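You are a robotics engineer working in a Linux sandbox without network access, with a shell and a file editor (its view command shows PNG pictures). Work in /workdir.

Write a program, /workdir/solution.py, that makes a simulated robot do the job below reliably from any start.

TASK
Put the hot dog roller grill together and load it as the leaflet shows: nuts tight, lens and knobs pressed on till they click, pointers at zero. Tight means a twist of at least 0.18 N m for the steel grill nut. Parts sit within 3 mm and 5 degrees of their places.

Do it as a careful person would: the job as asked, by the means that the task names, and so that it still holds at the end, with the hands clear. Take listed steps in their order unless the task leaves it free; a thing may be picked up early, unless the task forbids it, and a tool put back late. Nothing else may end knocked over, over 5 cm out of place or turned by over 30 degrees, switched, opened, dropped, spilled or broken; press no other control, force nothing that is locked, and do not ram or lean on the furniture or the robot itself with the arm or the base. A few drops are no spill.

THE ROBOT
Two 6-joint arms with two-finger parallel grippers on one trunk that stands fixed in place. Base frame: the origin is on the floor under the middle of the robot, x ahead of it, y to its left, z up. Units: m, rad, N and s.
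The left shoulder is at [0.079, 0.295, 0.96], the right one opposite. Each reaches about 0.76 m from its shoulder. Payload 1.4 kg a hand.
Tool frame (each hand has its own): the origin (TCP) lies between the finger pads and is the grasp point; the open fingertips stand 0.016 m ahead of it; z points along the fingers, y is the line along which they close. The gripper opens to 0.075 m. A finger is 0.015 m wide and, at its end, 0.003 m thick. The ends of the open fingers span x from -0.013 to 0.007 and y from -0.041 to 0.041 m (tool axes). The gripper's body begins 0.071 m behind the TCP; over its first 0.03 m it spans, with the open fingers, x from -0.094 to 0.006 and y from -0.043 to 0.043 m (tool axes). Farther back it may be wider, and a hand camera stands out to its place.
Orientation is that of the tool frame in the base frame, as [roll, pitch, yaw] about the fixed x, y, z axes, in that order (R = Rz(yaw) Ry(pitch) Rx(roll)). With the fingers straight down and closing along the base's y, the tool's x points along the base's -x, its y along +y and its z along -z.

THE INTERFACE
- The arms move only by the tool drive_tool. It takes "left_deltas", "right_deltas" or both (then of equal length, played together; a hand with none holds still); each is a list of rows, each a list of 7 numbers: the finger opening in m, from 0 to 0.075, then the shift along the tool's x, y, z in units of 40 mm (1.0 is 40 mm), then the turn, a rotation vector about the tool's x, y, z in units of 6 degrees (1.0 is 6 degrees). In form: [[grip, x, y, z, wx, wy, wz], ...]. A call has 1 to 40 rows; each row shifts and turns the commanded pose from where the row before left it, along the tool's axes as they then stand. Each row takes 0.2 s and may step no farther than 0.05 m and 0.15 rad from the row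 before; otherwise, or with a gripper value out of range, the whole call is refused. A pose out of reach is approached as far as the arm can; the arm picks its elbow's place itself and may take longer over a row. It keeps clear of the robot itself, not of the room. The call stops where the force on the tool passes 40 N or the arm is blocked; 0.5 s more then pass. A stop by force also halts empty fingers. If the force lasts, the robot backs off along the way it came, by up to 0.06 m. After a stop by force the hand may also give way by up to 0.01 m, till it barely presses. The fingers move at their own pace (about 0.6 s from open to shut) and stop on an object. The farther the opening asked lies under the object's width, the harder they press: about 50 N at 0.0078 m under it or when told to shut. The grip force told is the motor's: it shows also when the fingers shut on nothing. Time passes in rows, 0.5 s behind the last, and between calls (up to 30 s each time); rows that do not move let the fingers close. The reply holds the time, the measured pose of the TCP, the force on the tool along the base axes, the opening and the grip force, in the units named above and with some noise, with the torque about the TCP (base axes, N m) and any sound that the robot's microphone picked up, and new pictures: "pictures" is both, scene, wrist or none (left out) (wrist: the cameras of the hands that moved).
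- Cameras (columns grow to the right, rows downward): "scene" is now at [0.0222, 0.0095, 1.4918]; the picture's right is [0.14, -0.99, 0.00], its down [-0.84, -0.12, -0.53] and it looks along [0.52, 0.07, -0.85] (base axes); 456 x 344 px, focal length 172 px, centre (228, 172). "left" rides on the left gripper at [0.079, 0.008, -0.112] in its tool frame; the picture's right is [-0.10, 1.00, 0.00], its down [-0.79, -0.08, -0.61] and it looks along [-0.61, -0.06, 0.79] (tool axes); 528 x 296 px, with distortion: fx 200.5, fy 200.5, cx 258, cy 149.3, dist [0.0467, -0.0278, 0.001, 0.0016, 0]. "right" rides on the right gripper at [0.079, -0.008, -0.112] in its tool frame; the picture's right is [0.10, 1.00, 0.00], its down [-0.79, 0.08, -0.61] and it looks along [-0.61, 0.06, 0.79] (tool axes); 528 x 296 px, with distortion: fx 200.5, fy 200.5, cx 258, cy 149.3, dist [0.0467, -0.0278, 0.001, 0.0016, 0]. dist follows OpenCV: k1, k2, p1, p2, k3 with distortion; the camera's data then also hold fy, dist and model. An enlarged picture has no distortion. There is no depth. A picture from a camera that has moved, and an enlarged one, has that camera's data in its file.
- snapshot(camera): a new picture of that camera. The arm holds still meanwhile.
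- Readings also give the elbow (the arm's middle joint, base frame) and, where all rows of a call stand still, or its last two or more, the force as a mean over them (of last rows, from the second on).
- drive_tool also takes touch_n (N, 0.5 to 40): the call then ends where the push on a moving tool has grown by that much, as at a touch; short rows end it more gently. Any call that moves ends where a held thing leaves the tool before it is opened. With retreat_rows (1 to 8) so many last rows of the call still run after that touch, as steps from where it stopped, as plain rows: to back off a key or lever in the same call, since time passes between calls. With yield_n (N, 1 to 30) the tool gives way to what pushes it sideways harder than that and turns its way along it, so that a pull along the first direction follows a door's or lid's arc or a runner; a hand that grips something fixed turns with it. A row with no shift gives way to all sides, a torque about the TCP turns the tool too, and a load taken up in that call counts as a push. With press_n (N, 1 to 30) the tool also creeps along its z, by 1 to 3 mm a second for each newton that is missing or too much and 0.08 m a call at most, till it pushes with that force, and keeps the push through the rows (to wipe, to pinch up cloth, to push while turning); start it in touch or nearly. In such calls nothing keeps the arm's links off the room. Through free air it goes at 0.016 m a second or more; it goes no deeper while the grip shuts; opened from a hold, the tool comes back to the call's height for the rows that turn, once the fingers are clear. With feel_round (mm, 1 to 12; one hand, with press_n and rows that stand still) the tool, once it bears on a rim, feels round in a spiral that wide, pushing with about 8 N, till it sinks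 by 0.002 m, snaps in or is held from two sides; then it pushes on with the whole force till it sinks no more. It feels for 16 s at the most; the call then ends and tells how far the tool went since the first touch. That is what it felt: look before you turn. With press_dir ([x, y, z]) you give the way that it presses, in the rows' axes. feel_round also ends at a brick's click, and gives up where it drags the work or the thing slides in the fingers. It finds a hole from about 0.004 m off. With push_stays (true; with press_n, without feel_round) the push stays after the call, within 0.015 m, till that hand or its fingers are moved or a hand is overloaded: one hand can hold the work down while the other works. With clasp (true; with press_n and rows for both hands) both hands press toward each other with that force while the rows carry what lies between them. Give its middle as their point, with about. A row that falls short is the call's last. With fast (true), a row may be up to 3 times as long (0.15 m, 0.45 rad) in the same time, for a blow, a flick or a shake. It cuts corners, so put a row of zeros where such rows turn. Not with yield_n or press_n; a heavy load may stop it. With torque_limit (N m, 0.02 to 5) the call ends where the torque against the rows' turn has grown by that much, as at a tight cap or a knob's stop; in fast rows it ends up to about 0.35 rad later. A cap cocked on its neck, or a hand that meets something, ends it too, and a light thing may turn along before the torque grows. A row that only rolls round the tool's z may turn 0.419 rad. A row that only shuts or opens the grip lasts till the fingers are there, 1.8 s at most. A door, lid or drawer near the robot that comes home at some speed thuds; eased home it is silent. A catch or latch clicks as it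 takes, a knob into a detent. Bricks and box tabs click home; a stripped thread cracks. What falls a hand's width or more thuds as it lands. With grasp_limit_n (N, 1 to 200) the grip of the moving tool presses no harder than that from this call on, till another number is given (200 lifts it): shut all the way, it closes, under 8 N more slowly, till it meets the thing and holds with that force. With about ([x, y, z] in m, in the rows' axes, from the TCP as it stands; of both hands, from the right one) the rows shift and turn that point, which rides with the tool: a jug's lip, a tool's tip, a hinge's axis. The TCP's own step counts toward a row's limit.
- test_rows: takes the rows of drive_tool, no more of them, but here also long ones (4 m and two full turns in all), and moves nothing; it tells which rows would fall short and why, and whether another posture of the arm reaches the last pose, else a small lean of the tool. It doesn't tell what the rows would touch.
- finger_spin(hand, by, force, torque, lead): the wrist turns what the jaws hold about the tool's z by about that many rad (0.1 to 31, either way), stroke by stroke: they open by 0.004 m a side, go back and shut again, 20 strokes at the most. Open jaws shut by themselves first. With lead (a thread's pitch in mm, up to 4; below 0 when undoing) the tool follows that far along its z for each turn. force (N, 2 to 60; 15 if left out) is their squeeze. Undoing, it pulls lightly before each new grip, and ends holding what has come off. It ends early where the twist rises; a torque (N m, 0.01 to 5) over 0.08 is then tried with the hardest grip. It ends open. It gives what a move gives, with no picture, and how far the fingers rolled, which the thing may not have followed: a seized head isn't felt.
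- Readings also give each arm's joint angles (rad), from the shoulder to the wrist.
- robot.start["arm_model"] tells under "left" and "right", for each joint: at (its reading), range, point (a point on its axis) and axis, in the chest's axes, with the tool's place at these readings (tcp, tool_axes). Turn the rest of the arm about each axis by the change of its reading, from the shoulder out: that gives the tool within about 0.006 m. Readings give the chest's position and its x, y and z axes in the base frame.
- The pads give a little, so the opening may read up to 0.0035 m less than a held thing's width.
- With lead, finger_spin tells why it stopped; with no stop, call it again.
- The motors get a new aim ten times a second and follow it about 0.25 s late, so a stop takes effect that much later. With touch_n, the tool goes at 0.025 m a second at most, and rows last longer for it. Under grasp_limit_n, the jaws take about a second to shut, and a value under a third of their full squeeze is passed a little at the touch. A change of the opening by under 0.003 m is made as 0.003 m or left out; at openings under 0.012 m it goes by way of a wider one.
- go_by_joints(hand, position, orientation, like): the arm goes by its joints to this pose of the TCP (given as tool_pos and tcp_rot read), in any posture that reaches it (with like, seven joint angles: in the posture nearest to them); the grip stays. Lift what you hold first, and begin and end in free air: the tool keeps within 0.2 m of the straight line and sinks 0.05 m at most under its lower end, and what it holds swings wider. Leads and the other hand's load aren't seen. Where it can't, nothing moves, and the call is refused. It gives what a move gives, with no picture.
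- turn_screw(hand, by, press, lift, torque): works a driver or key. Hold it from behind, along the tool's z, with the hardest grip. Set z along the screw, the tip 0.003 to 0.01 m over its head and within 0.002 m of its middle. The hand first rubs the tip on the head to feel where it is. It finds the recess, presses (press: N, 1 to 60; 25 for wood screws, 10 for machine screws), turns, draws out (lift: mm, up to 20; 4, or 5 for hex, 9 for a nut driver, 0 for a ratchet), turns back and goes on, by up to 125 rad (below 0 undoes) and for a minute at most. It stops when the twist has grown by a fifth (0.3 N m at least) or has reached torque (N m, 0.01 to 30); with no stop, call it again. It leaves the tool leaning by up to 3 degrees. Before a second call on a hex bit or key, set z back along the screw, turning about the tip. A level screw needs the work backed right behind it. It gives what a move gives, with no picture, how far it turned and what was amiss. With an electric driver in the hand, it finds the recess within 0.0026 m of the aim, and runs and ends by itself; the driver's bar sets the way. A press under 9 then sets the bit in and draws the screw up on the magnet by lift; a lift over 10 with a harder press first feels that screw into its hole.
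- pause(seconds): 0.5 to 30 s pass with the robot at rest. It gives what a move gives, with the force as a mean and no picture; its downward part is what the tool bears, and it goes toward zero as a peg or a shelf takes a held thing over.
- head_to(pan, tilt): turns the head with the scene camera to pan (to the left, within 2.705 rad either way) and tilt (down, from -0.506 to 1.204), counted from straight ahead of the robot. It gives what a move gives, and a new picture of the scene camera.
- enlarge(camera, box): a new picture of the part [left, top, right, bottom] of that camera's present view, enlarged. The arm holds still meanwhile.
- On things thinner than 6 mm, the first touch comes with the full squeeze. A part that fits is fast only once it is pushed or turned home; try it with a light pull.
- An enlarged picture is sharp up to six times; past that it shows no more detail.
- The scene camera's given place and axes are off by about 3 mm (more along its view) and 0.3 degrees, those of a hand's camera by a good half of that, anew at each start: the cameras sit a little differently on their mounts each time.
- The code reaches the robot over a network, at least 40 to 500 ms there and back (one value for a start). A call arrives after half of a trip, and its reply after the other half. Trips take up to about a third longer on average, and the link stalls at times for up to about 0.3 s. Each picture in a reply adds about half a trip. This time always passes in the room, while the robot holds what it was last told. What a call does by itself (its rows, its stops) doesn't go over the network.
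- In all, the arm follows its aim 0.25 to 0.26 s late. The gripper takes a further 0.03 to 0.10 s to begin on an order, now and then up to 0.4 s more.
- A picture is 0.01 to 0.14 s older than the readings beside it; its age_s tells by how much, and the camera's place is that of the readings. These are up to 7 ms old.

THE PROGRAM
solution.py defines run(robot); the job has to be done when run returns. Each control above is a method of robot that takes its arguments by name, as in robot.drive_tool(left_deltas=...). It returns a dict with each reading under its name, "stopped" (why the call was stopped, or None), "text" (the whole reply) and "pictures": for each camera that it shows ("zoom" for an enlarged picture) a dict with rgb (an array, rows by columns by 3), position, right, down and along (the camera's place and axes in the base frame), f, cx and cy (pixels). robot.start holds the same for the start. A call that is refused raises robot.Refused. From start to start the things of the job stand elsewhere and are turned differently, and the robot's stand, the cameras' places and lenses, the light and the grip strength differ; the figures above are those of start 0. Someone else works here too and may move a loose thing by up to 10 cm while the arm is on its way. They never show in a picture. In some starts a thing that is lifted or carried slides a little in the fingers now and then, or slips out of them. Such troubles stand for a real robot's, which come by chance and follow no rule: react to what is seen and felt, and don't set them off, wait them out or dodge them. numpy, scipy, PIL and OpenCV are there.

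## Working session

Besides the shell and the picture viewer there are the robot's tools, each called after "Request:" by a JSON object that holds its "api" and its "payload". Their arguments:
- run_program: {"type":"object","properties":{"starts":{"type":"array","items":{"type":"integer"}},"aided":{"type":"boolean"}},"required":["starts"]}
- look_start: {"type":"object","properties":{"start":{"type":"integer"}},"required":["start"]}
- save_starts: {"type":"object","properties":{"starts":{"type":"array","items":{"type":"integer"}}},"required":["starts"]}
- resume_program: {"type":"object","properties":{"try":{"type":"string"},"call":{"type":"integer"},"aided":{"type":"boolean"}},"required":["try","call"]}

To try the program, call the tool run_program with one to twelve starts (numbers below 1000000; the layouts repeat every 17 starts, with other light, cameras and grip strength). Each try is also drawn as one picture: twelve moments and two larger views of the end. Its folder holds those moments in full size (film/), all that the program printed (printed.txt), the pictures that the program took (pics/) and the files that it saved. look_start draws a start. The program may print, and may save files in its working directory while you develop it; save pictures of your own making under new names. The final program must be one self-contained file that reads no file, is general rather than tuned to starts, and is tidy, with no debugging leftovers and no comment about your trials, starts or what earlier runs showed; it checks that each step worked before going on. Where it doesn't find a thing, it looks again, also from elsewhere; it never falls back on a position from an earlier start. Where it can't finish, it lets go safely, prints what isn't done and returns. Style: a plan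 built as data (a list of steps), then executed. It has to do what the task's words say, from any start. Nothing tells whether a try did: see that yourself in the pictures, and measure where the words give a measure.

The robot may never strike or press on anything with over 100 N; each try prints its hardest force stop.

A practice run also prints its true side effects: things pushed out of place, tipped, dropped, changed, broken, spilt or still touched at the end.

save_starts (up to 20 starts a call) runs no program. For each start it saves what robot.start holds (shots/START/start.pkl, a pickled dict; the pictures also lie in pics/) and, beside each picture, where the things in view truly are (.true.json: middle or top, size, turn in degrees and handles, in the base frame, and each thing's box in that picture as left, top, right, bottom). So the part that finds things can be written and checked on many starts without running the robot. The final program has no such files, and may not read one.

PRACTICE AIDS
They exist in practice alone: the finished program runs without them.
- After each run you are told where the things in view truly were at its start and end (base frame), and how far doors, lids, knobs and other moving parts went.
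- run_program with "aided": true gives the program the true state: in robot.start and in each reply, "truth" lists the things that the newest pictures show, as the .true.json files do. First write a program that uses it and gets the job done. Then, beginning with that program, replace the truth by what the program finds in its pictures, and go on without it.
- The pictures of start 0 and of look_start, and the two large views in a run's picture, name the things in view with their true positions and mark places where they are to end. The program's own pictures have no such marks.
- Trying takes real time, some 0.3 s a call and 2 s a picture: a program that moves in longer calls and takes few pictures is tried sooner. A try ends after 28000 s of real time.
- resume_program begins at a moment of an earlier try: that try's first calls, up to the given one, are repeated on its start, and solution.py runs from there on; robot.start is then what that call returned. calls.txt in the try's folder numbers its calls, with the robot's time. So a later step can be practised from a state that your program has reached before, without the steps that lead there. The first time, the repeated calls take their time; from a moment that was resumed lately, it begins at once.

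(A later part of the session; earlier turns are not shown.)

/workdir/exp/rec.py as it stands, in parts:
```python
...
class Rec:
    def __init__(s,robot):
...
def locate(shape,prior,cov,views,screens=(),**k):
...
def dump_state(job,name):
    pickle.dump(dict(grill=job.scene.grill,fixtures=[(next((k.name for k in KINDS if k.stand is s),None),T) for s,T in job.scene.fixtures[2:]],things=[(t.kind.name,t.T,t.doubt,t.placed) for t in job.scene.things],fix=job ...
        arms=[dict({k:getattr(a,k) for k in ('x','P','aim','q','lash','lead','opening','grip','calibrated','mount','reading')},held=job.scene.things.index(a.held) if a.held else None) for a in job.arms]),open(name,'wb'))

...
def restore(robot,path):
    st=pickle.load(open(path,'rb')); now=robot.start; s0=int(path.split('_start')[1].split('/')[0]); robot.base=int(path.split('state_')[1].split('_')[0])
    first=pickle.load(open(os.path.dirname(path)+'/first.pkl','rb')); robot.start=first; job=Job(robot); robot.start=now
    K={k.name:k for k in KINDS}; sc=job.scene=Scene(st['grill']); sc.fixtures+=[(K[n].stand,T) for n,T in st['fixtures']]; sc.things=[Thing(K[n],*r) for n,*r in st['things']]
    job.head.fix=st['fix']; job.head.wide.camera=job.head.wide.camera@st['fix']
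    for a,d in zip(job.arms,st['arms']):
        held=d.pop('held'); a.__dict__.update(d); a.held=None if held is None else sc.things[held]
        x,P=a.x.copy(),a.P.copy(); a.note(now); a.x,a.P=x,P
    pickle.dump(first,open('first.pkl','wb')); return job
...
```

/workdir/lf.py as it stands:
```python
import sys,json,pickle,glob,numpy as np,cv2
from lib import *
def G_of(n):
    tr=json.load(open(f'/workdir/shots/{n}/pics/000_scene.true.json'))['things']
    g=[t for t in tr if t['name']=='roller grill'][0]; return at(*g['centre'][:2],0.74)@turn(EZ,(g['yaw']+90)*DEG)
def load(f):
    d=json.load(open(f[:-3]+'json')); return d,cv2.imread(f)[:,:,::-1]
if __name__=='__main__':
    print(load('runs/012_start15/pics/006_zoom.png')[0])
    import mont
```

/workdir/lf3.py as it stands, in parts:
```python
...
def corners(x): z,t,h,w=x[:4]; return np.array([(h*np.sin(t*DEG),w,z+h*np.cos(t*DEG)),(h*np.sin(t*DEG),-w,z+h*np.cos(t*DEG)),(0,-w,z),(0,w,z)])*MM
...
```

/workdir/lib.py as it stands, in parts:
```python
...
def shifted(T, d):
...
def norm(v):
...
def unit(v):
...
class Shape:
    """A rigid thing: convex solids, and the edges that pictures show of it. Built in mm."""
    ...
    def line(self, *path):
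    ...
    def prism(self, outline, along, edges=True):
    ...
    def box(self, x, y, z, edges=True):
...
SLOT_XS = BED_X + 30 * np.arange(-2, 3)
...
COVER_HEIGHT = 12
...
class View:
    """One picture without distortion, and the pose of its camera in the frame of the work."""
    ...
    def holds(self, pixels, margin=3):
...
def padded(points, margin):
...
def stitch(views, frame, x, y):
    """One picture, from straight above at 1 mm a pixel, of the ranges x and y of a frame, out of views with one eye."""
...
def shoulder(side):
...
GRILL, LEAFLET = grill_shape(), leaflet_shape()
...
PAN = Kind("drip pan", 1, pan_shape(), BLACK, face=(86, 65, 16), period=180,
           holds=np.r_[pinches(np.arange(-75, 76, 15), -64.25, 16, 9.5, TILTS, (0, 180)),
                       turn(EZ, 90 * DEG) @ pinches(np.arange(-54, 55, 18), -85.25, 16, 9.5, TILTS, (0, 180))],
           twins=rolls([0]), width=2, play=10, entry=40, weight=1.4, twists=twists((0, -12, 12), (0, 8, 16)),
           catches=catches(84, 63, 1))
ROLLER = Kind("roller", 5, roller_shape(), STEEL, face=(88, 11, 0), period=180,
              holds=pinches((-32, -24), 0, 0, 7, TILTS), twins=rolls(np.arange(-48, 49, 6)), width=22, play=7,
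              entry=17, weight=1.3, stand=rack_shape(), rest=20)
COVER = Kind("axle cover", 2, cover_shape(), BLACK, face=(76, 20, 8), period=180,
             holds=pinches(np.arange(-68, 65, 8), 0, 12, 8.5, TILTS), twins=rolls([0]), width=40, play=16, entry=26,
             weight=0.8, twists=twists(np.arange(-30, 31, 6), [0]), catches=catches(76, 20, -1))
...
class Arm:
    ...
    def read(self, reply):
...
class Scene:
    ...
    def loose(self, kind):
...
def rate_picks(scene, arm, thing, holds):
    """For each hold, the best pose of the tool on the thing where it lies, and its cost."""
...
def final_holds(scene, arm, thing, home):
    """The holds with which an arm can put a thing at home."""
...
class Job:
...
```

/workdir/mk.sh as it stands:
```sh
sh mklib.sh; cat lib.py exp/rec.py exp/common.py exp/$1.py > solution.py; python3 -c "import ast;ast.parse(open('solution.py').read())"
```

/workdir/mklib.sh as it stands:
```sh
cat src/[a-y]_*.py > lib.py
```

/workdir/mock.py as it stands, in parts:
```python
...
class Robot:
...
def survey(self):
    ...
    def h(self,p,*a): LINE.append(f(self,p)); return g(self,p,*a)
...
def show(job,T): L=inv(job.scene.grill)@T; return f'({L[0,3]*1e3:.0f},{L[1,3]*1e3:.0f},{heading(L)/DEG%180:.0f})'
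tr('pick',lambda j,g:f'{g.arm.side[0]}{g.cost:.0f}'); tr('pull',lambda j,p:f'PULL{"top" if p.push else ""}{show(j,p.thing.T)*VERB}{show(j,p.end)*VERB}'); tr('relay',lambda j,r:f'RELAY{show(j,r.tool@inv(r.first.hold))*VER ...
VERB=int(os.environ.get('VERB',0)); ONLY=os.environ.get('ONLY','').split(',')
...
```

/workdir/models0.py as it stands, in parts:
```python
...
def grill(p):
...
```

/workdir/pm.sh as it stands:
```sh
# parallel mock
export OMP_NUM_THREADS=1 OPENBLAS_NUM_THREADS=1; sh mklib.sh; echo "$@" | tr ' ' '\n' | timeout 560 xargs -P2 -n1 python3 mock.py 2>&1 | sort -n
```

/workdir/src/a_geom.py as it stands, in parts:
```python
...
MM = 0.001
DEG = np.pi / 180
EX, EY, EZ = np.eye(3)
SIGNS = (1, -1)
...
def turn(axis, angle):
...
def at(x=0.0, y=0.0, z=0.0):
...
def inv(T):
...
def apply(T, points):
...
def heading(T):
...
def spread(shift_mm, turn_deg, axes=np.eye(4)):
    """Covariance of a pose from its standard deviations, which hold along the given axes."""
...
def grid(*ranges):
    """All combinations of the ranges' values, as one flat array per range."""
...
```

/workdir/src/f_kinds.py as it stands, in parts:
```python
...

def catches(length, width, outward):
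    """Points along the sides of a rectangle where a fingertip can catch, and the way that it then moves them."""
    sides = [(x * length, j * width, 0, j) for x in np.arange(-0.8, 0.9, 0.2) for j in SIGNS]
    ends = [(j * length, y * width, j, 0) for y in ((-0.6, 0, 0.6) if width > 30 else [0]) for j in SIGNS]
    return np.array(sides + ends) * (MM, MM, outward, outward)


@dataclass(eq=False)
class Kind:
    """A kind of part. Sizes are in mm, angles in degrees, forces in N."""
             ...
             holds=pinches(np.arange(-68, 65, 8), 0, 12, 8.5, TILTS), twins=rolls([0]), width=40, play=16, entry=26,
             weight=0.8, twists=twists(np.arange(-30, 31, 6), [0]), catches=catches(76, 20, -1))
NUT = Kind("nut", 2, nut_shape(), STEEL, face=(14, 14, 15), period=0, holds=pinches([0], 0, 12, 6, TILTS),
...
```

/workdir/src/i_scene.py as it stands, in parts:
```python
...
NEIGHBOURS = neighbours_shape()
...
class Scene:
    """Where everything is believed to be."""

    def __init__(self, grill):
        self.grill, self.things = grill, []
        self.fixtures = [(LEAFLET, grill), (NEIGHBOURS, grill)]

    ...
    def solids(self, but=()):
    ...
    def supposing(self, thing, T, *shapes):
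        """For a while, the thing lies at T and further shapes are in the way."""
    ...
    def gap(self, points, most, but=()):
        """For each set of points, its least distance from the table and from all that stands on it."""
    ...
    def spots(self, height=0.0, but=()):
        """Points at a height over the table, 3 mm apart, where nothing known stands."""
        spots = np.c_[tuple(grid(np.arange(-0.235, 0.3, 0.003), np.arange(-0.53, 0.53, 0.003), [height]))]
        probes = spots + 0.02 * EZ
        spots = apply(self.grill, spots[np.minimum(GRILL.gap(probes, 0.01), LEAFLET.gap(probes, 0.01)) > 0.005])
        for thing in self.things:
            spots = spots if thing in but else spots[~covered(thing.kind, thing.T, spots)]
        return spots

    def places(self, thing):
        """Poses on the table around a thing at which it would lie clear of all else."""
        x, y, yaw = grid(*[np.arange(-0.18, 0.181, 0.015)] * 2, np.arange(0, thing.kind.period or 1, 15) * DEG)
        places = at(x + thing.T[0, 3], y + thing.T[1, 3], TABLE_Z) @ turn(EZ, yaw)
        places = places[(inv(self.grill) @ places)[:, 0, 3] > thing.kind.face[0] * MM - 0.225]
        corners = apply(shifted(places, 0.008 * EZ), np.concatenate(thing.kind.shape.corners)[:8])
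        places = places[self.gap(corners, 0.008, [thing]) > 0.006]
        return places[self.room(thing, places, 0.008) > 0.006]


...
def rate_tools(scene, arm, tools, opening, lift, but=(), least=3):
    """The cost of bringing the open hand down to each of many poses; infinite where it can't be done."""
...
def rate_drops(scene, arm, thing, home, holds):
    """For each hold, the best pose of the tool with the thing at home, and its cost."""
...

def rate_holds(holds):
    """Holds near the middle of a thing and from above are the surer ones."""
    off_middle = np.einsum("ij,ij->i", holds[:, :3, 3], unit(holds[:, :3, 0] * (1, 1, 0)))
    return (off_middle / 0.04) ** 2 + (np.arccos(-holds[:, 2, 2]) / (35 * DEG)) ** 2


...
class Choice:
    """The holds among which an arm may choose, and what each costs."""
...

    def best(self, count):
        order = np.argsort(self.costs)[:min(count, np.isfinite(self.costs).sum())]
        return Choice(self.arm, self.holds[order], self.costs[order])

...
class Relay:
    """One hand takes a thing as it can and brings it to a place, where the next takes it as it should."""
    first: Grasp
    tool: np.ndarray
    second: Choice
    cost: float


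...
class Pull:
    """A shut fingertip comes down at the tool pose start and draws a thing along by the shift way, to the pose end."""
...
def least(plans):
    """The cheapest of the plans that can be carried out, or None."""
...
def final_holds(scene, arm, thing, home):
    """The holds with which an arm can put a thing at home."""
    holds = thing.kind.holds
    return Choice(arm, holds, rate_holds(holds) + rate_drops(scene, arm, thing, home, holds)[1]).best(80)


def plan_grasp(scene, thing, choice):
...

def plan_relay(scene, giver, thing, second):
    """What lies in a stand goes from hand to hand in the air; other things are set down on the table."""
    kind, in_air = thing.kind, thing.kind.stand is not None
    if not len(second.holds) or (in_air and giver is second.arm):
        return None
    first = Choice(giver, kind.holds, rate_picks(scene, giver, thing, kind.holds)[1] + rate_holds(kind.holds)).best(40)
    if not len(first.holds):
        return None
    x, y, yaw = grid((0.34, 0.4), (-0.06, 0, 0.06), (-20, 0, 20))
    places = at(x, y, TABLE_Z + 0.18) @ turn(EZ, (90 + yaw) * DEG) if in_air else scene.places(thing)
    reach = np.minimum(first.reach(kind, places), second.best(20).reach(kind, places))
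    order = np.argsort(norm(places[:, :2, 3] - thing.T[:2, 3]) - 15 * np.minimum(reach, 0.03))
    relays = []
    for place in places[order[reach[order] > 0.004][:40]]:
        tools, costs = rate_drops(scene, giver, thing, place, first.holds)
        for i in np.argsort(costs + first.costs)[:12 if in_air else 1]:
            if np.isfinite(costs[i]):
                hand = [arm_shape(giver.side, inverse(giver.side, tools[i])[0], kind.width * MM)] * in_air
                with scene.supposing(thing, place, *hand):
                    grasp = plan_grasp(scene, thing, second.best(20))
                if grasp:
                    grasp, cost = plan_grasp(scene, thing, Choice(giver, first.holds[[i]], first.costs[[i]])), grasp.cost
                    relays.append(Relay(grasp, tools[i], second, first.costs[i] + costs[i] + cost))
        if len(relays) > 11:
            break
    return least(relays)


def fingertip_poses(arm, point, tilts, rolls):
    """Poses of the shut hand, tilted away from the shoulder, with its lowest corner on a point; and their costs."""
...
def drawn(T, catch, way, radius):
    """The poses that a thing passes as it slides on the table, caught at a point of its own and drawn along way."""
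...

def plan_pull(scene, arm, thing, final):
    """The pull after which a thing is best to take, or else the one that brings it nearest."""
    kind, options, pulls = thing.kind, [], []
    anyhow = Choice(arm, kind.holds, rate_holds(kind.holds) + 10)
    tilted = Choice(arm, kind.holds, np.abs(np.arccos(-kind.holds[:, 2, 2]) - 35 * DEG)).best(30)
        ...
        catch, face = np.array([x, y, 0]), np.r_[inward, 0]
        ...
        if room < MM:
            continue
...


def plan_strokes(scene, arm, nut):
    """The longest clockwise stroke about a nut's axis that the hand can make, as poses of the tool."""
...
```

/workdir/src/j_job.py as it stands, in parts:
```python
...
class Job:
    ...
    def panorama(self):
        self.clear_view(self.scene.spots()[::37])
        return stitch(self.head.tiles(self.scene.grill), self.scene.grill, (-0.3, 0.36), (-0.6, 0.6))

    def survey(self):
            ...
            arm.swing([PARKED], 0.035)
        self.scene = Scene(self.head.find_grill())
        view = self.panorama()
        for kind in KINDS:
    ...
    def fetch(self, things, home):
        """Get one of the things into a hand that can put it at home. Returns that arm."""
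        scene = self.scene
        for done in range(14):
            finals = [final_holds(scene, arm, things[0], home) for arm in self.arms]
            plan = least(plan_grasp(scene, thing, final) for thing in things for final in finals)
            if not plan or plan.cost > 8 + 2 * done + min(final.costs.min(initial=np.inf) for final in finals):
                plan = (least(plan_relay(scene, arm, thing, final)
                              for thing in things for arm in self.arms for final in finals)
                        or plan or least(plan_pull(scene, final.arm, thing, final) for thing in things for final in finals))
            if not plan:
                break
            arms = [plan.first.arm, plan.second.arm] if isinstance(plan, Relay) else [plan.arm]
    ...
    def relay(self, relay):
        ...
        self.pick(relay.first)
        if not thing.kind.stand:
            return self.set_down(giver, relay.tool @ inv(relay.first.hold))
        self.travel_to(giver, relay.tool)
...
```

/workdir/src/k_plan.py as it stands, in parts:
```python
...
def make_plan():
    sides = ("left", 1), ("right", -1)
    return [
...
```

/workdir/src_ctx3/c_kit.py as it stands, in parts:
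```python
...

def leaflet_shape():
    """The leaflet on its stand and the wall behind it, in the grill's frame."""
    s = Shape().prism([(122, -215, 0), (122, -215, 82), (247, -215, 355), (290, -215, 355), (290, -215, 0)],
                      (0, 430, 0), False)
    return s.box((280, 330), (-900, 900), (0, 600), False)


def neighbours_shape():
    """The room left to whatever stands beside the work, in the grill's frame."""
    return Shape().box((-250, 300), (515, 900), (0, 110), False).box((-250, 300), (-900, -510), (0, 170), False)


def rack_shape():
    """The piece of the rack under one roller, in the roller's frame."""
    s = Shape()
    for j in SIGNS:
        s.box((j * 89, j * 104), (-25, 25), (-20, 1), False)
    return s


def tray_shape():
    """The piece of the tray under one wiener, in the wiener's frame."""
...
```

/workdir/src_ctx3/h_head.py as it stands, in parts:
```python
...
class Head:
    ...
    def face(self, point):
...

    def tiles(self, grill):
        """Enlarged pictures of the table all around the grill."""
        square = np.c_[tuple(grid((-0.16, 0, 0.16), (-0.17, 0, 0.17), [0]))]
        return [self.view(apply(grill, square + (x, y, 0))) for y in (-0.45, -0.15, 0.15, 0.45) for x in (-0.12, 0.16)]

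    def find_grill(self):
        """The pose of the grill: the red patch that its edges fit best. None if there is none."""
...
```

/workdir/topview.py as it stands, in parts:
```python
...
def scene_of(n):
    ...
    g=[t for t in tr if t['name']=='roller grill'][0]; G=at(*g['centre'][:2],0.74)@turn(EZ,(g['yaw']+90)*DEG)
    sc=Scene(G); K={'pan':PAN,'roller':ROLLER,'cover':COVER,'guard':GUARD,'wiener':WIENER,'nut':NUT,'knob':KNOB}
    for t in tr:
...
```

View /workdir/v/a.png

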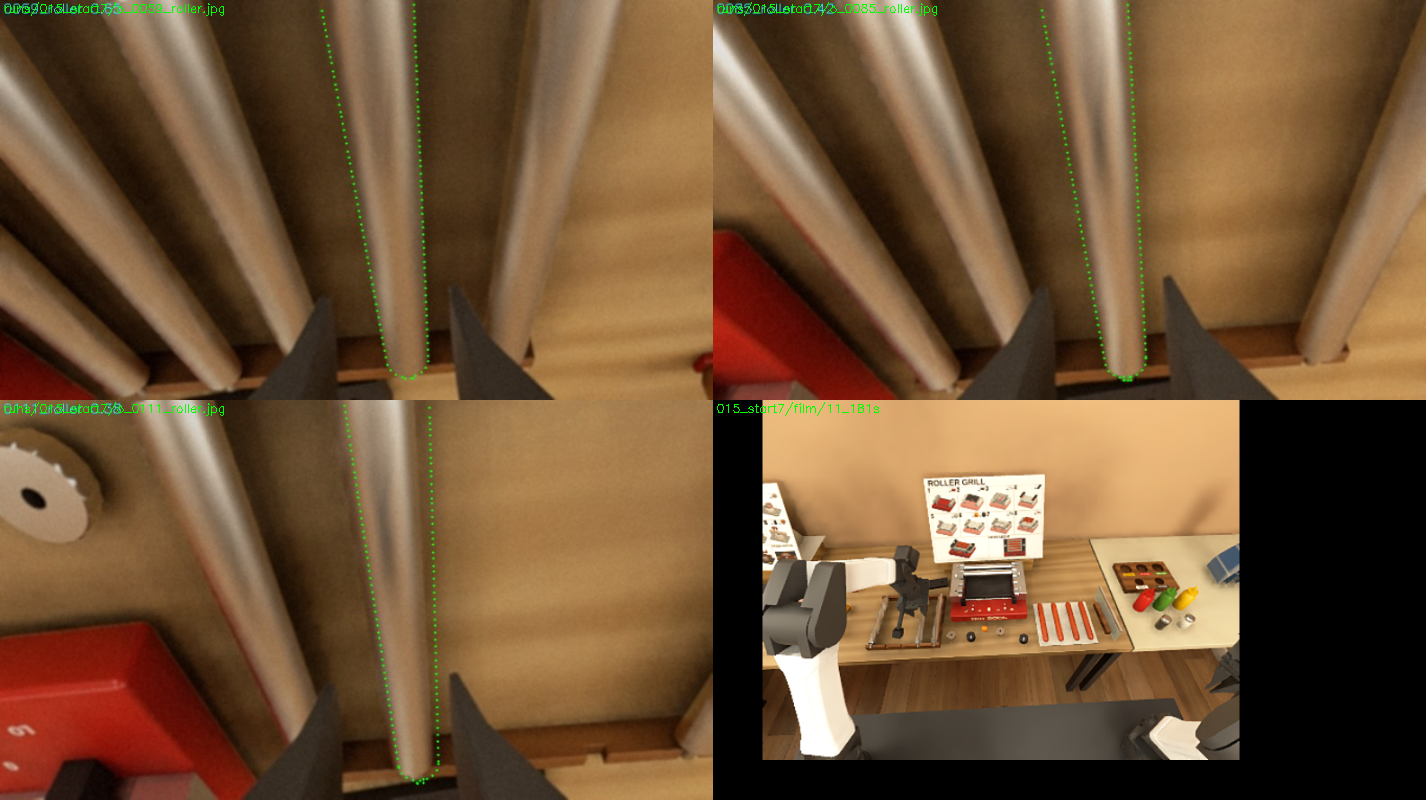

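```bash
cd /workdir && cp -r src src_ctx4 && python3 - <<'E'
import re
def sub(f,a,b,n=1):
    s=open(f).read(); assert s.count(a)>=1,(f,a); open(f,'w').write(s.replace(a,b) if n==0 else s.replace(a,b,n))
s=open('src/c_kit.py').read()
i,j=s.index('def leaflet_shape'),s.index('def tray_shape')
s=s[:i]+'''def leaflet_shape():
    """The leaflet on its plinth, and the wall behind it."""
    s = Shape().line((0, -210, 76), (0, 210, 76), (153, 210, 335), (153, -210, 335), (0, -210, 76))
    s.prism([(0, -210, 76), (153, -210, 335), (190, -210, 335), (190, -210, 76)], (0, 420, 0), False)
    return s.box((0, 190), (-189, 189), (0, 76), False).box((190, 240), (-900, 900), (0, 600), False)


def neighbours_shape():
    """The room left to whatever stands beside the work, in the leaflet's frame."""
    return Shape().box((-370, 190), (520, 900), (0, 110), False).box((-370, 190), (-900, -510), (0, 170), False)


def rack_shape():
    """The piece of the rack under one roller, in the roller's frame."""
    s = Shape().box((-89, 89), (-25, 25), (-20, -14), False)
    for j in SIGNS:
        s.box((j * 89, j * 104), (-25, 25), (-20, 1), False)
    return s


'''+s[j:]
open('src/c_kit.py','w').write(s)
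sub('src/i_scene.py','''    def __init__(self, grill):
        self.grill, self.things = grill, []
        self.fixtures = [(LEAFLET, grill), (NEIGHBOURS, grill)]''','''    def __init__(self, grill, leaflet):
        self.grill, self.leaflet, self.things = grill, leaflet, []
        self.fixtures = [(LEAFLET, leaflet), (NEIGHBOURS, leaflet)]''')
sub('src/i_scene.py','''        spots = np.c_[tuple(grid(np.arange(-0.235, 0.3, 0.003), np.arange(-0.53, 0.53, 0.003), [height]))]
        probes = spots + 0.02 * EZ
        spots = apply(self.grill, spots[np.minimum(GRILL.gap(probes, 0.01), LEAFLET.gap(probes, 0.01)) > 0.005])
''','''        x, y = np.arange(-0.37, 0.19, 0.003), np.arange(-0.53, 0.53, 0.003)
        spots = apply(self.leaflet, np.c_[tuple(grid(x, y, [height]))])
        for shape, T in self.solids()[:2]:
            spots = spots[shape.gap(apply(inv(T), spots + 0.02 * EZ), 0.01) > 0.005]
''')
sub('src/i_scene.py','(inv(self.grill) @ places)[:, 0, 3] > thing.kind.face[0] * MM - 0.225','(inv(self.leaflet) @ places)[:, 0, 3] > thing.kind.face[0] * MM - 0.34')
sub('src/h_head.py','''    def find_grill(self):''','''    def find_leaflet(self, grill):
        """The pose of the leaflet, which stands behind the grill."""
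        behind = grill @ at(x=0.12)
        view = self.view(padded(apply(behind, LEAFLET.corners[0]), 0.03))
        return locate(LEAFLET, behind, spread((15, 10, 0.2), (0.1, 0.1, 4), behind), [view], [(GRILL, grill, 0)]).T

    def find_grill(self):''')
sub('src/j_job.py','''        self.scene = Scene(self.head.find_grill())
''','''        grill = self.head.find_grill()
        self.scene = Scene(grill, self.head.find_leaflet(grill))
''')
sub('src/j_job.py','stitch(self.head.tiles(self.scene.grill), self.scene.grill, (-0.3, 0.36), (-0.6, 0.6))','stitch(self.head.tiles(self.scene.leaflet), self.scene.leaflet, (-0.42, 0.24), (-0.6, 0.6))')
sub('src/h_head.py','''    def tiles(self, grill):
        """Enlarged pictures of the table all around the grill."""''','''    def tiles(self, leaflet):
        """Enlarged pictures of the table before and beside the leaflet."""''')
sub('src/h_head.py','self.view(apply(grill, square + (x, y, 0))) for y in (-0.45, -0.15, 0.15, 0.45) for x in (-0.12, 0.16)]','self.view(apply(leaflet, square + (x, y, 0))) for y in (-0.45, -0.15, 0.15, 0.45) for x in (-0.24, 0.04)]')
sub('src/k_plan.py','sides = ("left", 1), ("right", -1)','sides = ("right", -1), ("left", 1)')
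sub('mock.py',"    sc=Scene(G);","    sc=Scene(G,G@(at(.136,-.006)@turn(EZ,-5.8*DEG) if n==15 else at(.114,-.002)));")
sub('topview.py',"    sc=Scene(G);","    sc=Scene(G,G@(at(.136,-.006)@turn(EZ,-5.8*DEG) if n==15 else at(.114,-.002)));")
sub('exp/rec.py',"dict(grill=job.scene.grill,","dict(grill=job.scene.grill,leaflet=job.scene.leaflet,")
sub('exp/rec.py',"Scene(st['grill'])","Scene(st['grill'],st['leaflet'])")
E
sed -n 1,107p src/a_geom.py | grep -n "^def \|^[A-Z]" | cut -c1-150; grep -n "def spread" -A10 src/a_geom.py
cat > lf4.py <<'E'
from lf import *
np.set_printoptions(precision=1,suppress=True)
for n in (0,1,2,3,5,6,7,10,12,13,15):
    d,im=load(f'runs/012_start{n}/pics/004_scene.png'); d['rgb']=im; v=View(d); G=G_of(n); b=G@at(x=.12)
    f=locate(LEAFLET,b,spread((15,10,.2),(.1,.1,4),b),[v],[(GRILL,G,0)]); L=inv(G)@f.T; print(n,L[:3,3]*1e3,round(heading(L)/DEG,1),round(f.share,2),f.count)
E
sh mklib.sh; python3 lf4.py
```

```text
3:The head camera finds the grill and its parts by fitting edge models to enlarged pictures. The hand
5:The job is the list of steps that make_plan returns; run works through it.
16:MM = 0.001
17:DEG = np.pi / 180
18:EX, EY, EZ = np.eye(3)
19:SIGNS = (1, -1)
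24:def skew(v):
28:def pose(R=np.eye(3), p=(0, 0, 0)):
35:def turn(axis, angle):
40:def at(x=0.0, y=0.0, z=0.0):
44:def inv(T):
49:def apply(T, points):
54:def shifted(T, d):
58:def nudged(T, d):
64:def offset(A, B):
70:def norm(v):
74:def unit(v):
78:def across(axis):
84:def heading(T):
88:def level(T, z):
93:def wrapped(angle, period=2 * np.pi):
97:def spread(shift_mm, turn_deg, axes=np.eye(4)):
103:def grid(*ranges):
97:def spread(shift_mm, turn_deg, axes=np.eye(4)):
98-    """Covariance of a pose from its standard deviations, which hold along the given axes."""
99-    A = np.kron(np.eye(2), axes[:3, :3]) * np.r_[np.ones(3) * shift_mm * MM, np.ones(3) * turn_deg * DEG]
100-    return A @ A.T
101-
102-
103-def grid(*ranges):
104-    """All combinations of the ranges' values, as one flat array per range."""
105-    return [a.ravel() for a in np.meshgrid(*[np.asarray(r, float) for r in ranges], indexing="ij")]
106-
107-
0 [115.7  -1.2   0. ] 0.3 0.97 60
1 [138.4  11.4   0. ] -0.0 0.64 63
2 [115.6  -1.3   0. ] -0.8 0.96 78
3 [104.1  -1.8  -0. ] -0.2 0.97 60
5 [109.9   0.4  -0. ] -0.6 0.96 71
6 [112.2   0.3   0. ] 0.4 0.98 76
7 [120.2  -0.3   0. ] 1.3 0.91 75
10 [122.8  -0.2  -0. ] 2.8 0.96 86
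12 [119.8   1.5   0. ] 0.3 0.76 77
13 [124.4   1.1   0. ] 0.5 0.82 58
15 [137.1  -6.1   0. ] -5.3 0.92 77
```

```bash
cd /workdir && python3 - <<'E'
def sub(f,a,b,n=1):
    s=open(f).read(); assert s.count(a)>=1,(f,a); open(f,'w').write(s.replace(a,b) if n==0 else s.replace(a,b,n))
s=open('src/i_scene.py').read()
i,j=s.index('def plan_pull'),s.index('def plan_strokes')
s=s[:i]+'''def ways_to_draw(arm, thing):
    """Where a fingertip comes down, its way, how hard it presses on top (0 at an edge) and the poses that result."""
    kind, radius = thing.kind, 0.62 * np.hypot(*thing.kind.face[:2]) * MM
    for (*catch, x, y), slant, far in itertools.product(kind.catches, (-15, 0, 15), (0.02, 0.035, 0.05, 0.07, 0.1)):
        point, inward = apply(thing.T, catch), thing.T[:3, :3] @ (x, y, 0)
        way = far * apply(turn(EZ, slant * DEG), inward if x or y else unit((shoulder(arm.side) - point) * (1, 1, 0)))
        poses = drawn(thing.T, np.multiply(catch, (1, 1, 0)), way, radius)
        if not (x or y):
            yield point, way, 4, poses
        elif poses[-1, :3, :3] @ (x, y, 0) @ way > np.cos(30 * DEG) * far:
            yield point - 0.01 * unit(way), way + 0.008 * unit(way), 0, poses


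def plan_pull(scene, arm, thing, final):
    """The pull after which a thing is best to take, or else the one that brings it nearest."""
    kind, options, pulls = thing.kind, [], []
    anyhow = Choice(arm, kind.holds, rate_holds(kind.holds) + 10)
    tilted = Choice(arm, kind.holds, np.abs(np.arccos(-kind.holds[:, 2, 2]) - 35 * DEG)).best(30)
    for point, way, push, poses in ways_to_draw(arm, thing):
        reach = [min(choice.reach(kind, poses[-1:])[0], 0.025) for choice in (final, tilted) if len(choice.holds)]
        options.append((10 * norm(way) + push - np.mean(reach) * 150, point, way, push, poses))
    for cost, point, way, push, poses in sorted(options, key=lambda option: option[0]):
        room = scene.room(thing, poses[1:], 5 * MM).min()
        if room < MM:
            continue
        tools, costs = fingertip_poses(arm, point, np.arange(20, 66, 5), (-90, -60, 0, 60, 90))
        for shift in (0 * way, way):
            costs = costs + rate_tools(scene, arm, shifted(tools, shift), 0, 15, [thing], 1.5) / 4
        if np.isfinite(costs.min()):
            with scene.supposing(thing, poses[-1]):
                grasp = plan_grasp(scene, thing, final) or plan_grasp(scene, thing, anyhow)
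            cost += costs.min() - room / (3 * MM) + (grasp.cost if grasp else 40) / 2
            pulls.append(Pull(arm, thing, tools[costs.argmin()], way, push, poses[-1], cost))
        if len(pulls) == 16:
            break
    return least(pulls)


'''+s[j:]
open('src/i_scene.py','w').write(s)
s=open('src/f_kinds.py').read()
i,j=s.index('def catches'),s.index('@dataclass(eq=False)\nclass Kind')
s=s[:i]+'''def catches(length, width, outward, top=()):
    """Points (x, y, z) where a fingertip can catch a rectangle, and the way (x, y) that it then moves them, if fixed."""
    sides = [(x * length, j * width, 6, 0, j) for x in np.arange(-0.8, 0.9, 0.2) for j in SIGNS]
    ends = [(j * length, y * width, 6, j, 0) for y in ((-0.6, 0, 0.6) if width > 30 else [0]) for j in SIGNS]
    tops = [(x * length, 0, z, 0, 0) for x in (-0.7, -0.35, 0, 0.35, 0.7) for z in top]
    return np.array(sides + ends + tops) * (MM, MM, MM, outward, outward)


'''+s[j:]
s=s.replace('catches=catches(76, 20, -1))','catches=catches(76, 20, -1, [COVER_HEIGHT]))')
open('src/f_kinds.py','w').write(s)
sub('src/i_scene.py','''def plan_relay(scene, giver, thing, second):
    """What lies in a stand goes from hand to hand in the air; other things are set down on the table."""
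    kind, in_air = thing.kind, thing.kind.stand is not None
    if not len(second.holds) or (in_air and giver is second.arm):
        return None''','''def plan_relay(scene, giver, thing, second, in_air):
    """The best way to set a thing down elsewhere on the table, or to pass it from hand to hand in the air."""
    kind = thing.kind
    if not len(second.holds) or (giver is second.arm if in_air else kind.stand):
        return None''')
sub('src/i_scene.py','''    second: Choice
    cost: float''','''    second: Choice
    in_air: bool
    cost: float''')
sub('src/i_scene.py','Relay(grasp, tools[i], second, first.costs[i] + costs[i] + cost)','Relay(grasp, tools[i], second, in_air, first.costs[i] + costs[i] + cost)')
sub('src/j_job.py','if not thing.kind.stand:\n            return self.set_down','if not relay.in_air:\n            return self.set_down')
sub('src/j_job.py','''                plan = (least(plan_relay(scene, arm, thing, final)
                              for thing in things for arm in self.arms for final in finals)
                        or plan or least(plan_pull(scene, final.arm, thing, final) for thing in things for final in finals))
''','''                ways = list(itertools.product(things, self.arms, finals))
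                plan = (least(plan_relay(scene, arm, thing, final, False) for thing, arm, final in ways) or plan
                        or least(plan_relay(scene, arm, thing, final, True) for thing, arm, final in ways)
                        or least(plan_pull(scene, arm, thing, final) for thing, arm, final in ways if arm is final.arm))
''')
sub('mock.py',"f'RELAY{show","f'RELAY{\"air\"*r.in_air}{show")
E
time ONLY=pan,cover VERB=1 sh pm.sh 0 1 2 3 4 5 6 7 8 9 10 11 12 13 14 15 16 | sed 's/|nut |len |kno |gua |wie//; s/|rol //' | cut -c1-330
```

```text
0 |pan RELAY(125,-352,165) r5 r6 |cov l13 l8  t 162 cpu 9
1 |pan RELAY(170,-358,165) r6 r6 |cov RELAY(105,258,165) l7 l7 PULL(190,352,87)(103,390,62) l5  t 201 cpu 11
2 |pan PULL(139,-322,36)(80,-298,24) l8 |cov l3 PULL(190,236,170)(195,250,160) RELAY(200,274,165) l10 l4  t 169 cpu 33
3 |pan RELAY(109,-304,0) r6 r5 |cov RELAYair(-169,95,90) l8 r3 l7  t 196 cpu 41
4 |pan r8 |cov PULL(69,315,90)(83,328,108) PULL(84,321,105)(95,275,114) PULL(97,267,106)(88,267,117) PULLtop(162,318,91)(103,354,137) RELAYair(-169,-25,70) l8 r3 l5  t 237 cpu 73
5 |pan r5 |cov r3 RELAY(135,326,30) r6 r3  t 141 cpu 4
6 |pan r6 |cov PULL(110,324,88)(84,330,59) RELAY(114,278,30) l8 l9 PULLtop(218,300,83)(144,274,131) l7  t 189 cpu 21
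7 |pan r5 |cov RELAY(95,267,0) l7 l8 PULL(174,377,107)(99,319,132) l4  t 176 cpu 7
8 |pan r7 |cov RELAY(100,441,164) l25 l10 **FAIL no hand gets hold of the axle cover (204,259,94)**  t 134 cpu 5
9 |pan RELAY(103,-335,165) r3 r5 |cov RELAY(102,259,165) l16 l8 PULL(161,353,113)(126,311,145) l5  t 199 cpu 12
10 |pan r7 |cov l8 l5  t 137 cpu 1
11 |pan r5 |cov RELAY(109,437,15) l16 l8 PULL(141,329,89)(93,355,57) l5  t 176 cpu 8
12 |pan RELAY(108,-330,60) r4 r9 |cov l5 PULLtop(182,398,133)(120,379,2) l5  t 181 cpu 10
13 |pan RELAY(154,-345,0) r5 r6 |cov l13 PULLtop(195,372,95)(117,383,47) l4  t 180 cpu 11
14 |pan RELAY(117,-302,0) r4 r6 |cov RELAY(120,220,0) l22 l8 PULL(150,329,102)(119,300,139) l5  t 198 cpu 14
15 |pan r5 |cov r5 PULL(239,227,174)(246,252,145) r5  t 158 cpu 29
16 |pan RELAY(132,-287,0) r4 r6 |cov RELAY(117,228,0) l17 l8 PULL(168,340,63)(153,370,26) l5  t 199 cpu 12
real	2m37.271s
user	5m3.815s
sys	0m4.000s
```

```bash
cd /workdir && python3 - <<'E'
def sub(f,a,b,n=1):
    s=open(f).read(); assert s.count(a)>=1,(f,a); open(f,'w').write(s.replace(a,b) if n==0 else s.replace(a,b,n))
sub('src/k_plan.py','sides = ("right", -1), ("left", 1)','sides = ("left", 1), ("right", -1)')
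sub('src/i_scene.py','''        if room < MM:
            continue''','''        if room < min(MM, scene.room(thing, poses[:1], 5 * MM)[0]):
            continue''')
E
time ONLY=pan,cover VERB=1 sh pm.sh 0 1 2 3 4 5 6 7 8 9 10 11 12 13 14 15 16 | sed 's/|nut |len |kno |gua |wie//; s/|rol //; s/|pan.*|cov//' | cut -c1-330
```

```text
0  l8 RELAY(183,288,0) l18 l8  t 180 cpu 10
1  l6 PULL(190,352,87)(103,390,62) l10  t 177 cpu 9
2  l3 PULL(190,236,170)(195,250,160) RELAY(200,274,120) l10 l3  t 170 cpu 36
3  l7 RELAYair(-169,95,90) l8 r3  t 189 cpu 9
4  PULL(69,315,90)(83,328,108) l11 PULLtop(162,318,91)(112,308,147) PULL(114,300,138)(119,317,146) PULL(121,313,153)(121,330,161) PULL(119,329,165)(116,345,173) PULL(123,350,177)(116,365,5) PULL(110,362,12)(117,346,4) PULL(108,345,7)(114,361,179) PULL(110,362,177)(117,380,173) PULL(122,381,169)(118,397,177) PULL(115,391,175)(119
5  r3 RELAY(135,326,30) r6 r3  t 142 cpu 4
6  PULL(110,324,88)(91,328,60) l5 PULLtop(218,300,83)(144,274,131) l10  t 167 cpu 24
7  l6 PULL(174,377,107)(99,319,132) l9  t 153 cpu 4
8  RELAY(85,442,164) l25 l4 PULLtop(204,259,94)(143,297,139) l6  t 181 cpu 10
9  l10 PULL(161,353,113)(136,318,150) l8  t 177 cpu 10
10  l4 l8  t 137 cpu 2
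11  l10 PULL(141,329,89)(105,352,52) l9  t 151 cpu 4
12  l4 PULLtop(182,398,133)(120,379,2) l5  t 179 cpu 12
13  l7 PULLtop(195,372,95)(123,340,143) l7  t 180 cpu 10
14  RELAY(120,220,0) l22 l4 PULL(150,329,102)(119,300,139) l9  t 199 cpu 13
15  r7 PULL(239,227,174)(246,252,145) r5  t 159 cpu 30
16  l11 PULL(168,340,63)(153,370,26) l8  t 177 cpu 10
real	4m52.108s
user	7m48.142s
sys	0m5.094s
```

```bash
cd /workdir && cat > dbg.py <<'E'
import mock; from mock import *
np.set_printoptions(precision=1,suppress=True,linewidth=180)
mock.START,mock.SEED=4,0; mock.RNG=np.random.default_rng(0); robot=Robot(4); robot.job=job=Job(robot); job.survey(); sc=job.scene; print(sc.grill[:3,3]*1e3)
H=lambda x,y,z,yaw=0: sc.grill@at(x*MM,y*MM,z*MM)@turn(EZ,yaw*DEG)
for t,x in zip(sc.loose(ROLLER),SLOT_XS): t.T,t.placed=H(x,0,76,90),True
t=sc.loose(PAN)[0]; t.T,t.placed=H(26.5,0,45,90),True
a,b=sc.loose(COVER); a.T,a.placed=H(26.5,112,85),True; b.T=H(119,329,0,165); home=H(26.5,-112,85)
def D(c): return [(int(h[0,3]*1e3),int(round(np.arctan2(h[0,2],-h[2,2])/DEG)),round(k,1)) for h,k in zip(c.holds,c.costs)][:14]
fin=[final_holds(sc,arm,b,home) for arm in job.arms]
for f in fin: print('final',len(f.holds),D(f))
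L=job.arms[0]; first=Choice(L,COVER.holds,rate_picks(sc,L,b,COVER.holds)[1]+rate_holds(COVER.holds)).best(40); print('first',len(first.holds),D(first))
t0=time.time(); print(plan_relay(sc,L,b,fin[1],True),time.time()-t0)
E
python3 dbg.py
```

```text
[569. -35. 740.]
final 0 []
final 80 [(-9, 30, np.float64(2.6)), (-17, 30, np.float64(2.6)), (-10, 35, np.float64(2.7)), (-16, 25, np.float64(2.7)), (5, 35, np.float64(2.7)), (-24, 25, np.float64(2.7)), (-18, 35, np.float64(2.8)), (-25, 30, np.float64(2.8)), (6, 30, np.float64(2.8)), (-8, 25, np.float64(2.8)), (5, 40, np.float64(2.9)), (-10, 40, np.float64(2.9)), (13, 35, np.float64(2.9)), (-26, 35, np.float64(3.0))]
first 40 [(-10, 40, np.float64(2.3)), (-18, 40, np.float64(2.3)), (-3, 45, np.float64(2.4)), (-2, 40, np.float64(2.4)), (-11, 45, np.float64(2.4)), (-26, 35, np.float64(2.4)), (-26, 40, np.float64(2.5)), (-18, 35, np.float64(2.5)), (-19, 45, np.float64(2.5)), (4, 45, np.float64(2.5)), (-34, 35, np.float64(2.6)), (-27, 45, np.float64(2.7)), (-34, 40, np.float64(2.7)), (5, 40, np.float64(2.8))]
None 12.472808599472046
```

```bash
cd /workdir && python3 - <<'E'
def sub(f,a,b,n=1):
    s=open(f).read(); assert s.count(a)>=1,(f,a); open(f,'w').write(s.replace(a,b) if n==0 else s.replace(a,b,n))
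sub('src/i_scene.py','''def rate_holds(holds):
    """Holds near the middle of a thing and from above are the surer ones."""
    off_middle = np.einsum("ij,ij->i", holds[:, :3, 3], unit(holds[:, :3, 0] * (1, 1, 0)))
    return (off_middle / 0.04) ** 2 +''','''def short_of_middle(holds):
    """How far each hold lies from the middle of the thing, toward the side from which the hand comes."""
    return np.einsum("ij,ij->i", holds[:, :3, 3], unit(holds[:, :3, 0] * (1, 1, 0)))


def rate_holds(holds):
    """Holds near the middle of a thing and from above are the surer ones."""
    return (short_of_middle(holds) / 0.04) ** 2 +''')
sub('src/i_scene.py','''    def best(self, count):
        order = np.argsort(self.costs)[:min(count, np.isfinite(self.costs).sum())]''','''    def best(self, count, outer=False):
        """The cheapest holds; with outer, those that leave room for a second hand come first."""
        order = np.argsort(self.costs - 100 * outer * short_of_middle(self.holds))
        order = order[:min(count, np.isfinite(self.costs).sum())]''')
sub('src/i_scene.py','rate_drops(scene, arm, thing, home, holds)[1]).best(80)','rate_drops(scene, arm, thing, home, holds)[1]).best(160)')
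sub('src/i_scene.py','''    first = Choice(giver, kind.holds, rate_picks(scene, giver, thing, kind.holds)[1] + rate_holds(kind.holds)).best(40)
''','''    first = Choice(giver, kind.holds, rate_picks(scene, giver, thing, kind.holds)[1] + rate_holds(kind.holds))
    first, taker = first.best(12 if in_air else 40, in_air), second.best(20, in_air)
''')
sub('src/i_scene.py','second.best(20).reach(kind, places)','taker.reach(kind, places)')
sub('src/i_scene.py','grasp = plan_grasp(scene, thing, second.best(20))','grasp = plan_grasp(scene, thing, taker)')
sub('src/i_scene.py','[:12 if in_air else 1]','[:4 if in_air else 1]')
E
time VERB=1 sh pm.sh 4 3 2 5 15 8 | cut -c1-430
```

```text
2 |pan PULL(139,-322,36)(80,-298,24) l8 |rol l2 l3 l3 l3 l3 |cov l3 l9 |nut l1 l2 |len l2 |kno l3 l3 |gua RELAYair(-287,-198,45) r4 l4 |wie l2 l3 l5 RELAYair(-287,-198,45) r3 l5 t 776 cpu 25
3 |pan RELAY(109,-304,0) r6 r5 |rol l6 l5 l5 l4 l4 |cov l7 RELAYair(-169,95,90) l8 r3 |nut l3 r2 |len r3 |kno l3 r3 |gua r3 |wie r6 r4 r3 r3 t 761 cpu 17
4 |pan r8 |rol l6 l5 l5 l5 l4 |cov PULL(69,315,90)(83,328,108) l11 PULLtop(162,318,91)(112,308,147) RELAYair(-169,95,90) l4 r4 |nut l3 r2 |len r3 |kno l3 r3 |gua r3 |wie r6 r4 r3 r3 t 765 cpu 26
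5 |pan r5 |rol r2 r3 r3 r3 r3 |cov r3 r6 |nut r2 r2 |len r2 |kno r3 r3 |gua r4 |wie r2 r2 r2 r4 t 690 cpu 14
8 |pan r7 |rol l4 l5 l4 l4 l3 |cov RELAY(85,442,164) l25 l4 PULLtop(204,259,94)(143,297,139) l6 |nut l2 r2 |len l3 |kno l3 r3 |gua r3 |wie r6 r4 r4 r3 t 759 cpu 20
15 |pan r5 |rol r2 r3 r3 r3 r3 |cov r5 PULL(239,227,174)(246,252,145) r4 |nut r2 r2 |len r2 |kno r3 r3 |gua r3 |wie r2 r2 r2 r3 t 712 cpu 51
real	1m33.326s
user	2m32.807s
sys	0m0.712s
```

```bash
cd /workdir && python3 - <<'E'
def sub(f,a,b,n=1):
    s=open(f).read(); assert s.count(a)>=1,(f,a); open(f,'w').write(s.replace(a,b) if n==0 else s.replace(a,b,n))
sub('src/i_scene.py','''def plan_strokes(''','''def plan_fetch(scene, arms, things, home, lenience):
    """The next thing to do to get one of the things into a hand that can put it at home."""
    finals = [final_holds(scene, arm, things[0], home) for arm in arms]
    allowed = min(final.costs.min(initial=np.inf) for final in finals) + lenience
    grasp = least(plan_grasp(scene, thing, final) for thing in things for final in finals)
    if grasp and grasp.cost < allowed + 8:
        return grasp
    ways = list(itertools.product(things, arms, finals))
    relay = least(plan_relay(scene, arm, thing, final, False) for thing, arm, final in ways)
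    if not relay and not grasp:
        relay = least(plan_relay(scene, arm, thing, final, True) for thing, arm, final in ways)
    if relay and relay.cost < allowed + 20:
        return relay
    return least(plan_pull(scene, arm, thing, final) for thing, arm, final in ways if arm is final.arm) or grasp or relay


def plan_strokes(''')
s=open('src/j_job.py').read()
i,j=s.index('        scene = self.scene\n        for done in range(14)'),s.index('            if not plan:\n                break')
s=s[:i]+'''        for done in range(14):
            plan = plan_fetch(self.scene, self.arms, things, home, 2 * done)
'''+s[j:]
open('src/j_job.py','w').write(s)
E
time ONLY=pan,cover VERB=1 sh pm.sh 0 8 14 9 16 11 | sed 's/|nut |len |kno |gua |wie//; s/|rol //' | cut -c1-330; sh mk.sh e13
```

```text
0 |pan RELAY(125,-352,165) r5 r6 |cov l8 RELAY(183,288,0) l18 l8  t 180 cpu 10
8 |pan r7 |cov RELAY(85,442,164) l25 l4 PULLtop(204,259,94)(143,297,139) l6  t 181 cpu 12
9 |pan RELAY(103,-335,165) r3 r5 |cov l10 PULL(161,353,113)(136,318,150) l8  t 177 cpu 11
11 |pan r5 |cov l10 PULL(141,329,89)(105,352,52) l9  t 151 cpu 5
14 |pan RELAY(117,-302,0) r4 r6 |cov RELAY(120,220,0) l22 l4 PULL(150,329,102)(119,300,139) l9  t 199 cpu 13
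16 |pan RELAY(132,-287,0) r4 r6 |cov l11 PULL(168,340,63)(153,370,26) l8  t 177 cpu 12
real	0m35.819s
user	1m3.072s
sys	0m1.349s
```

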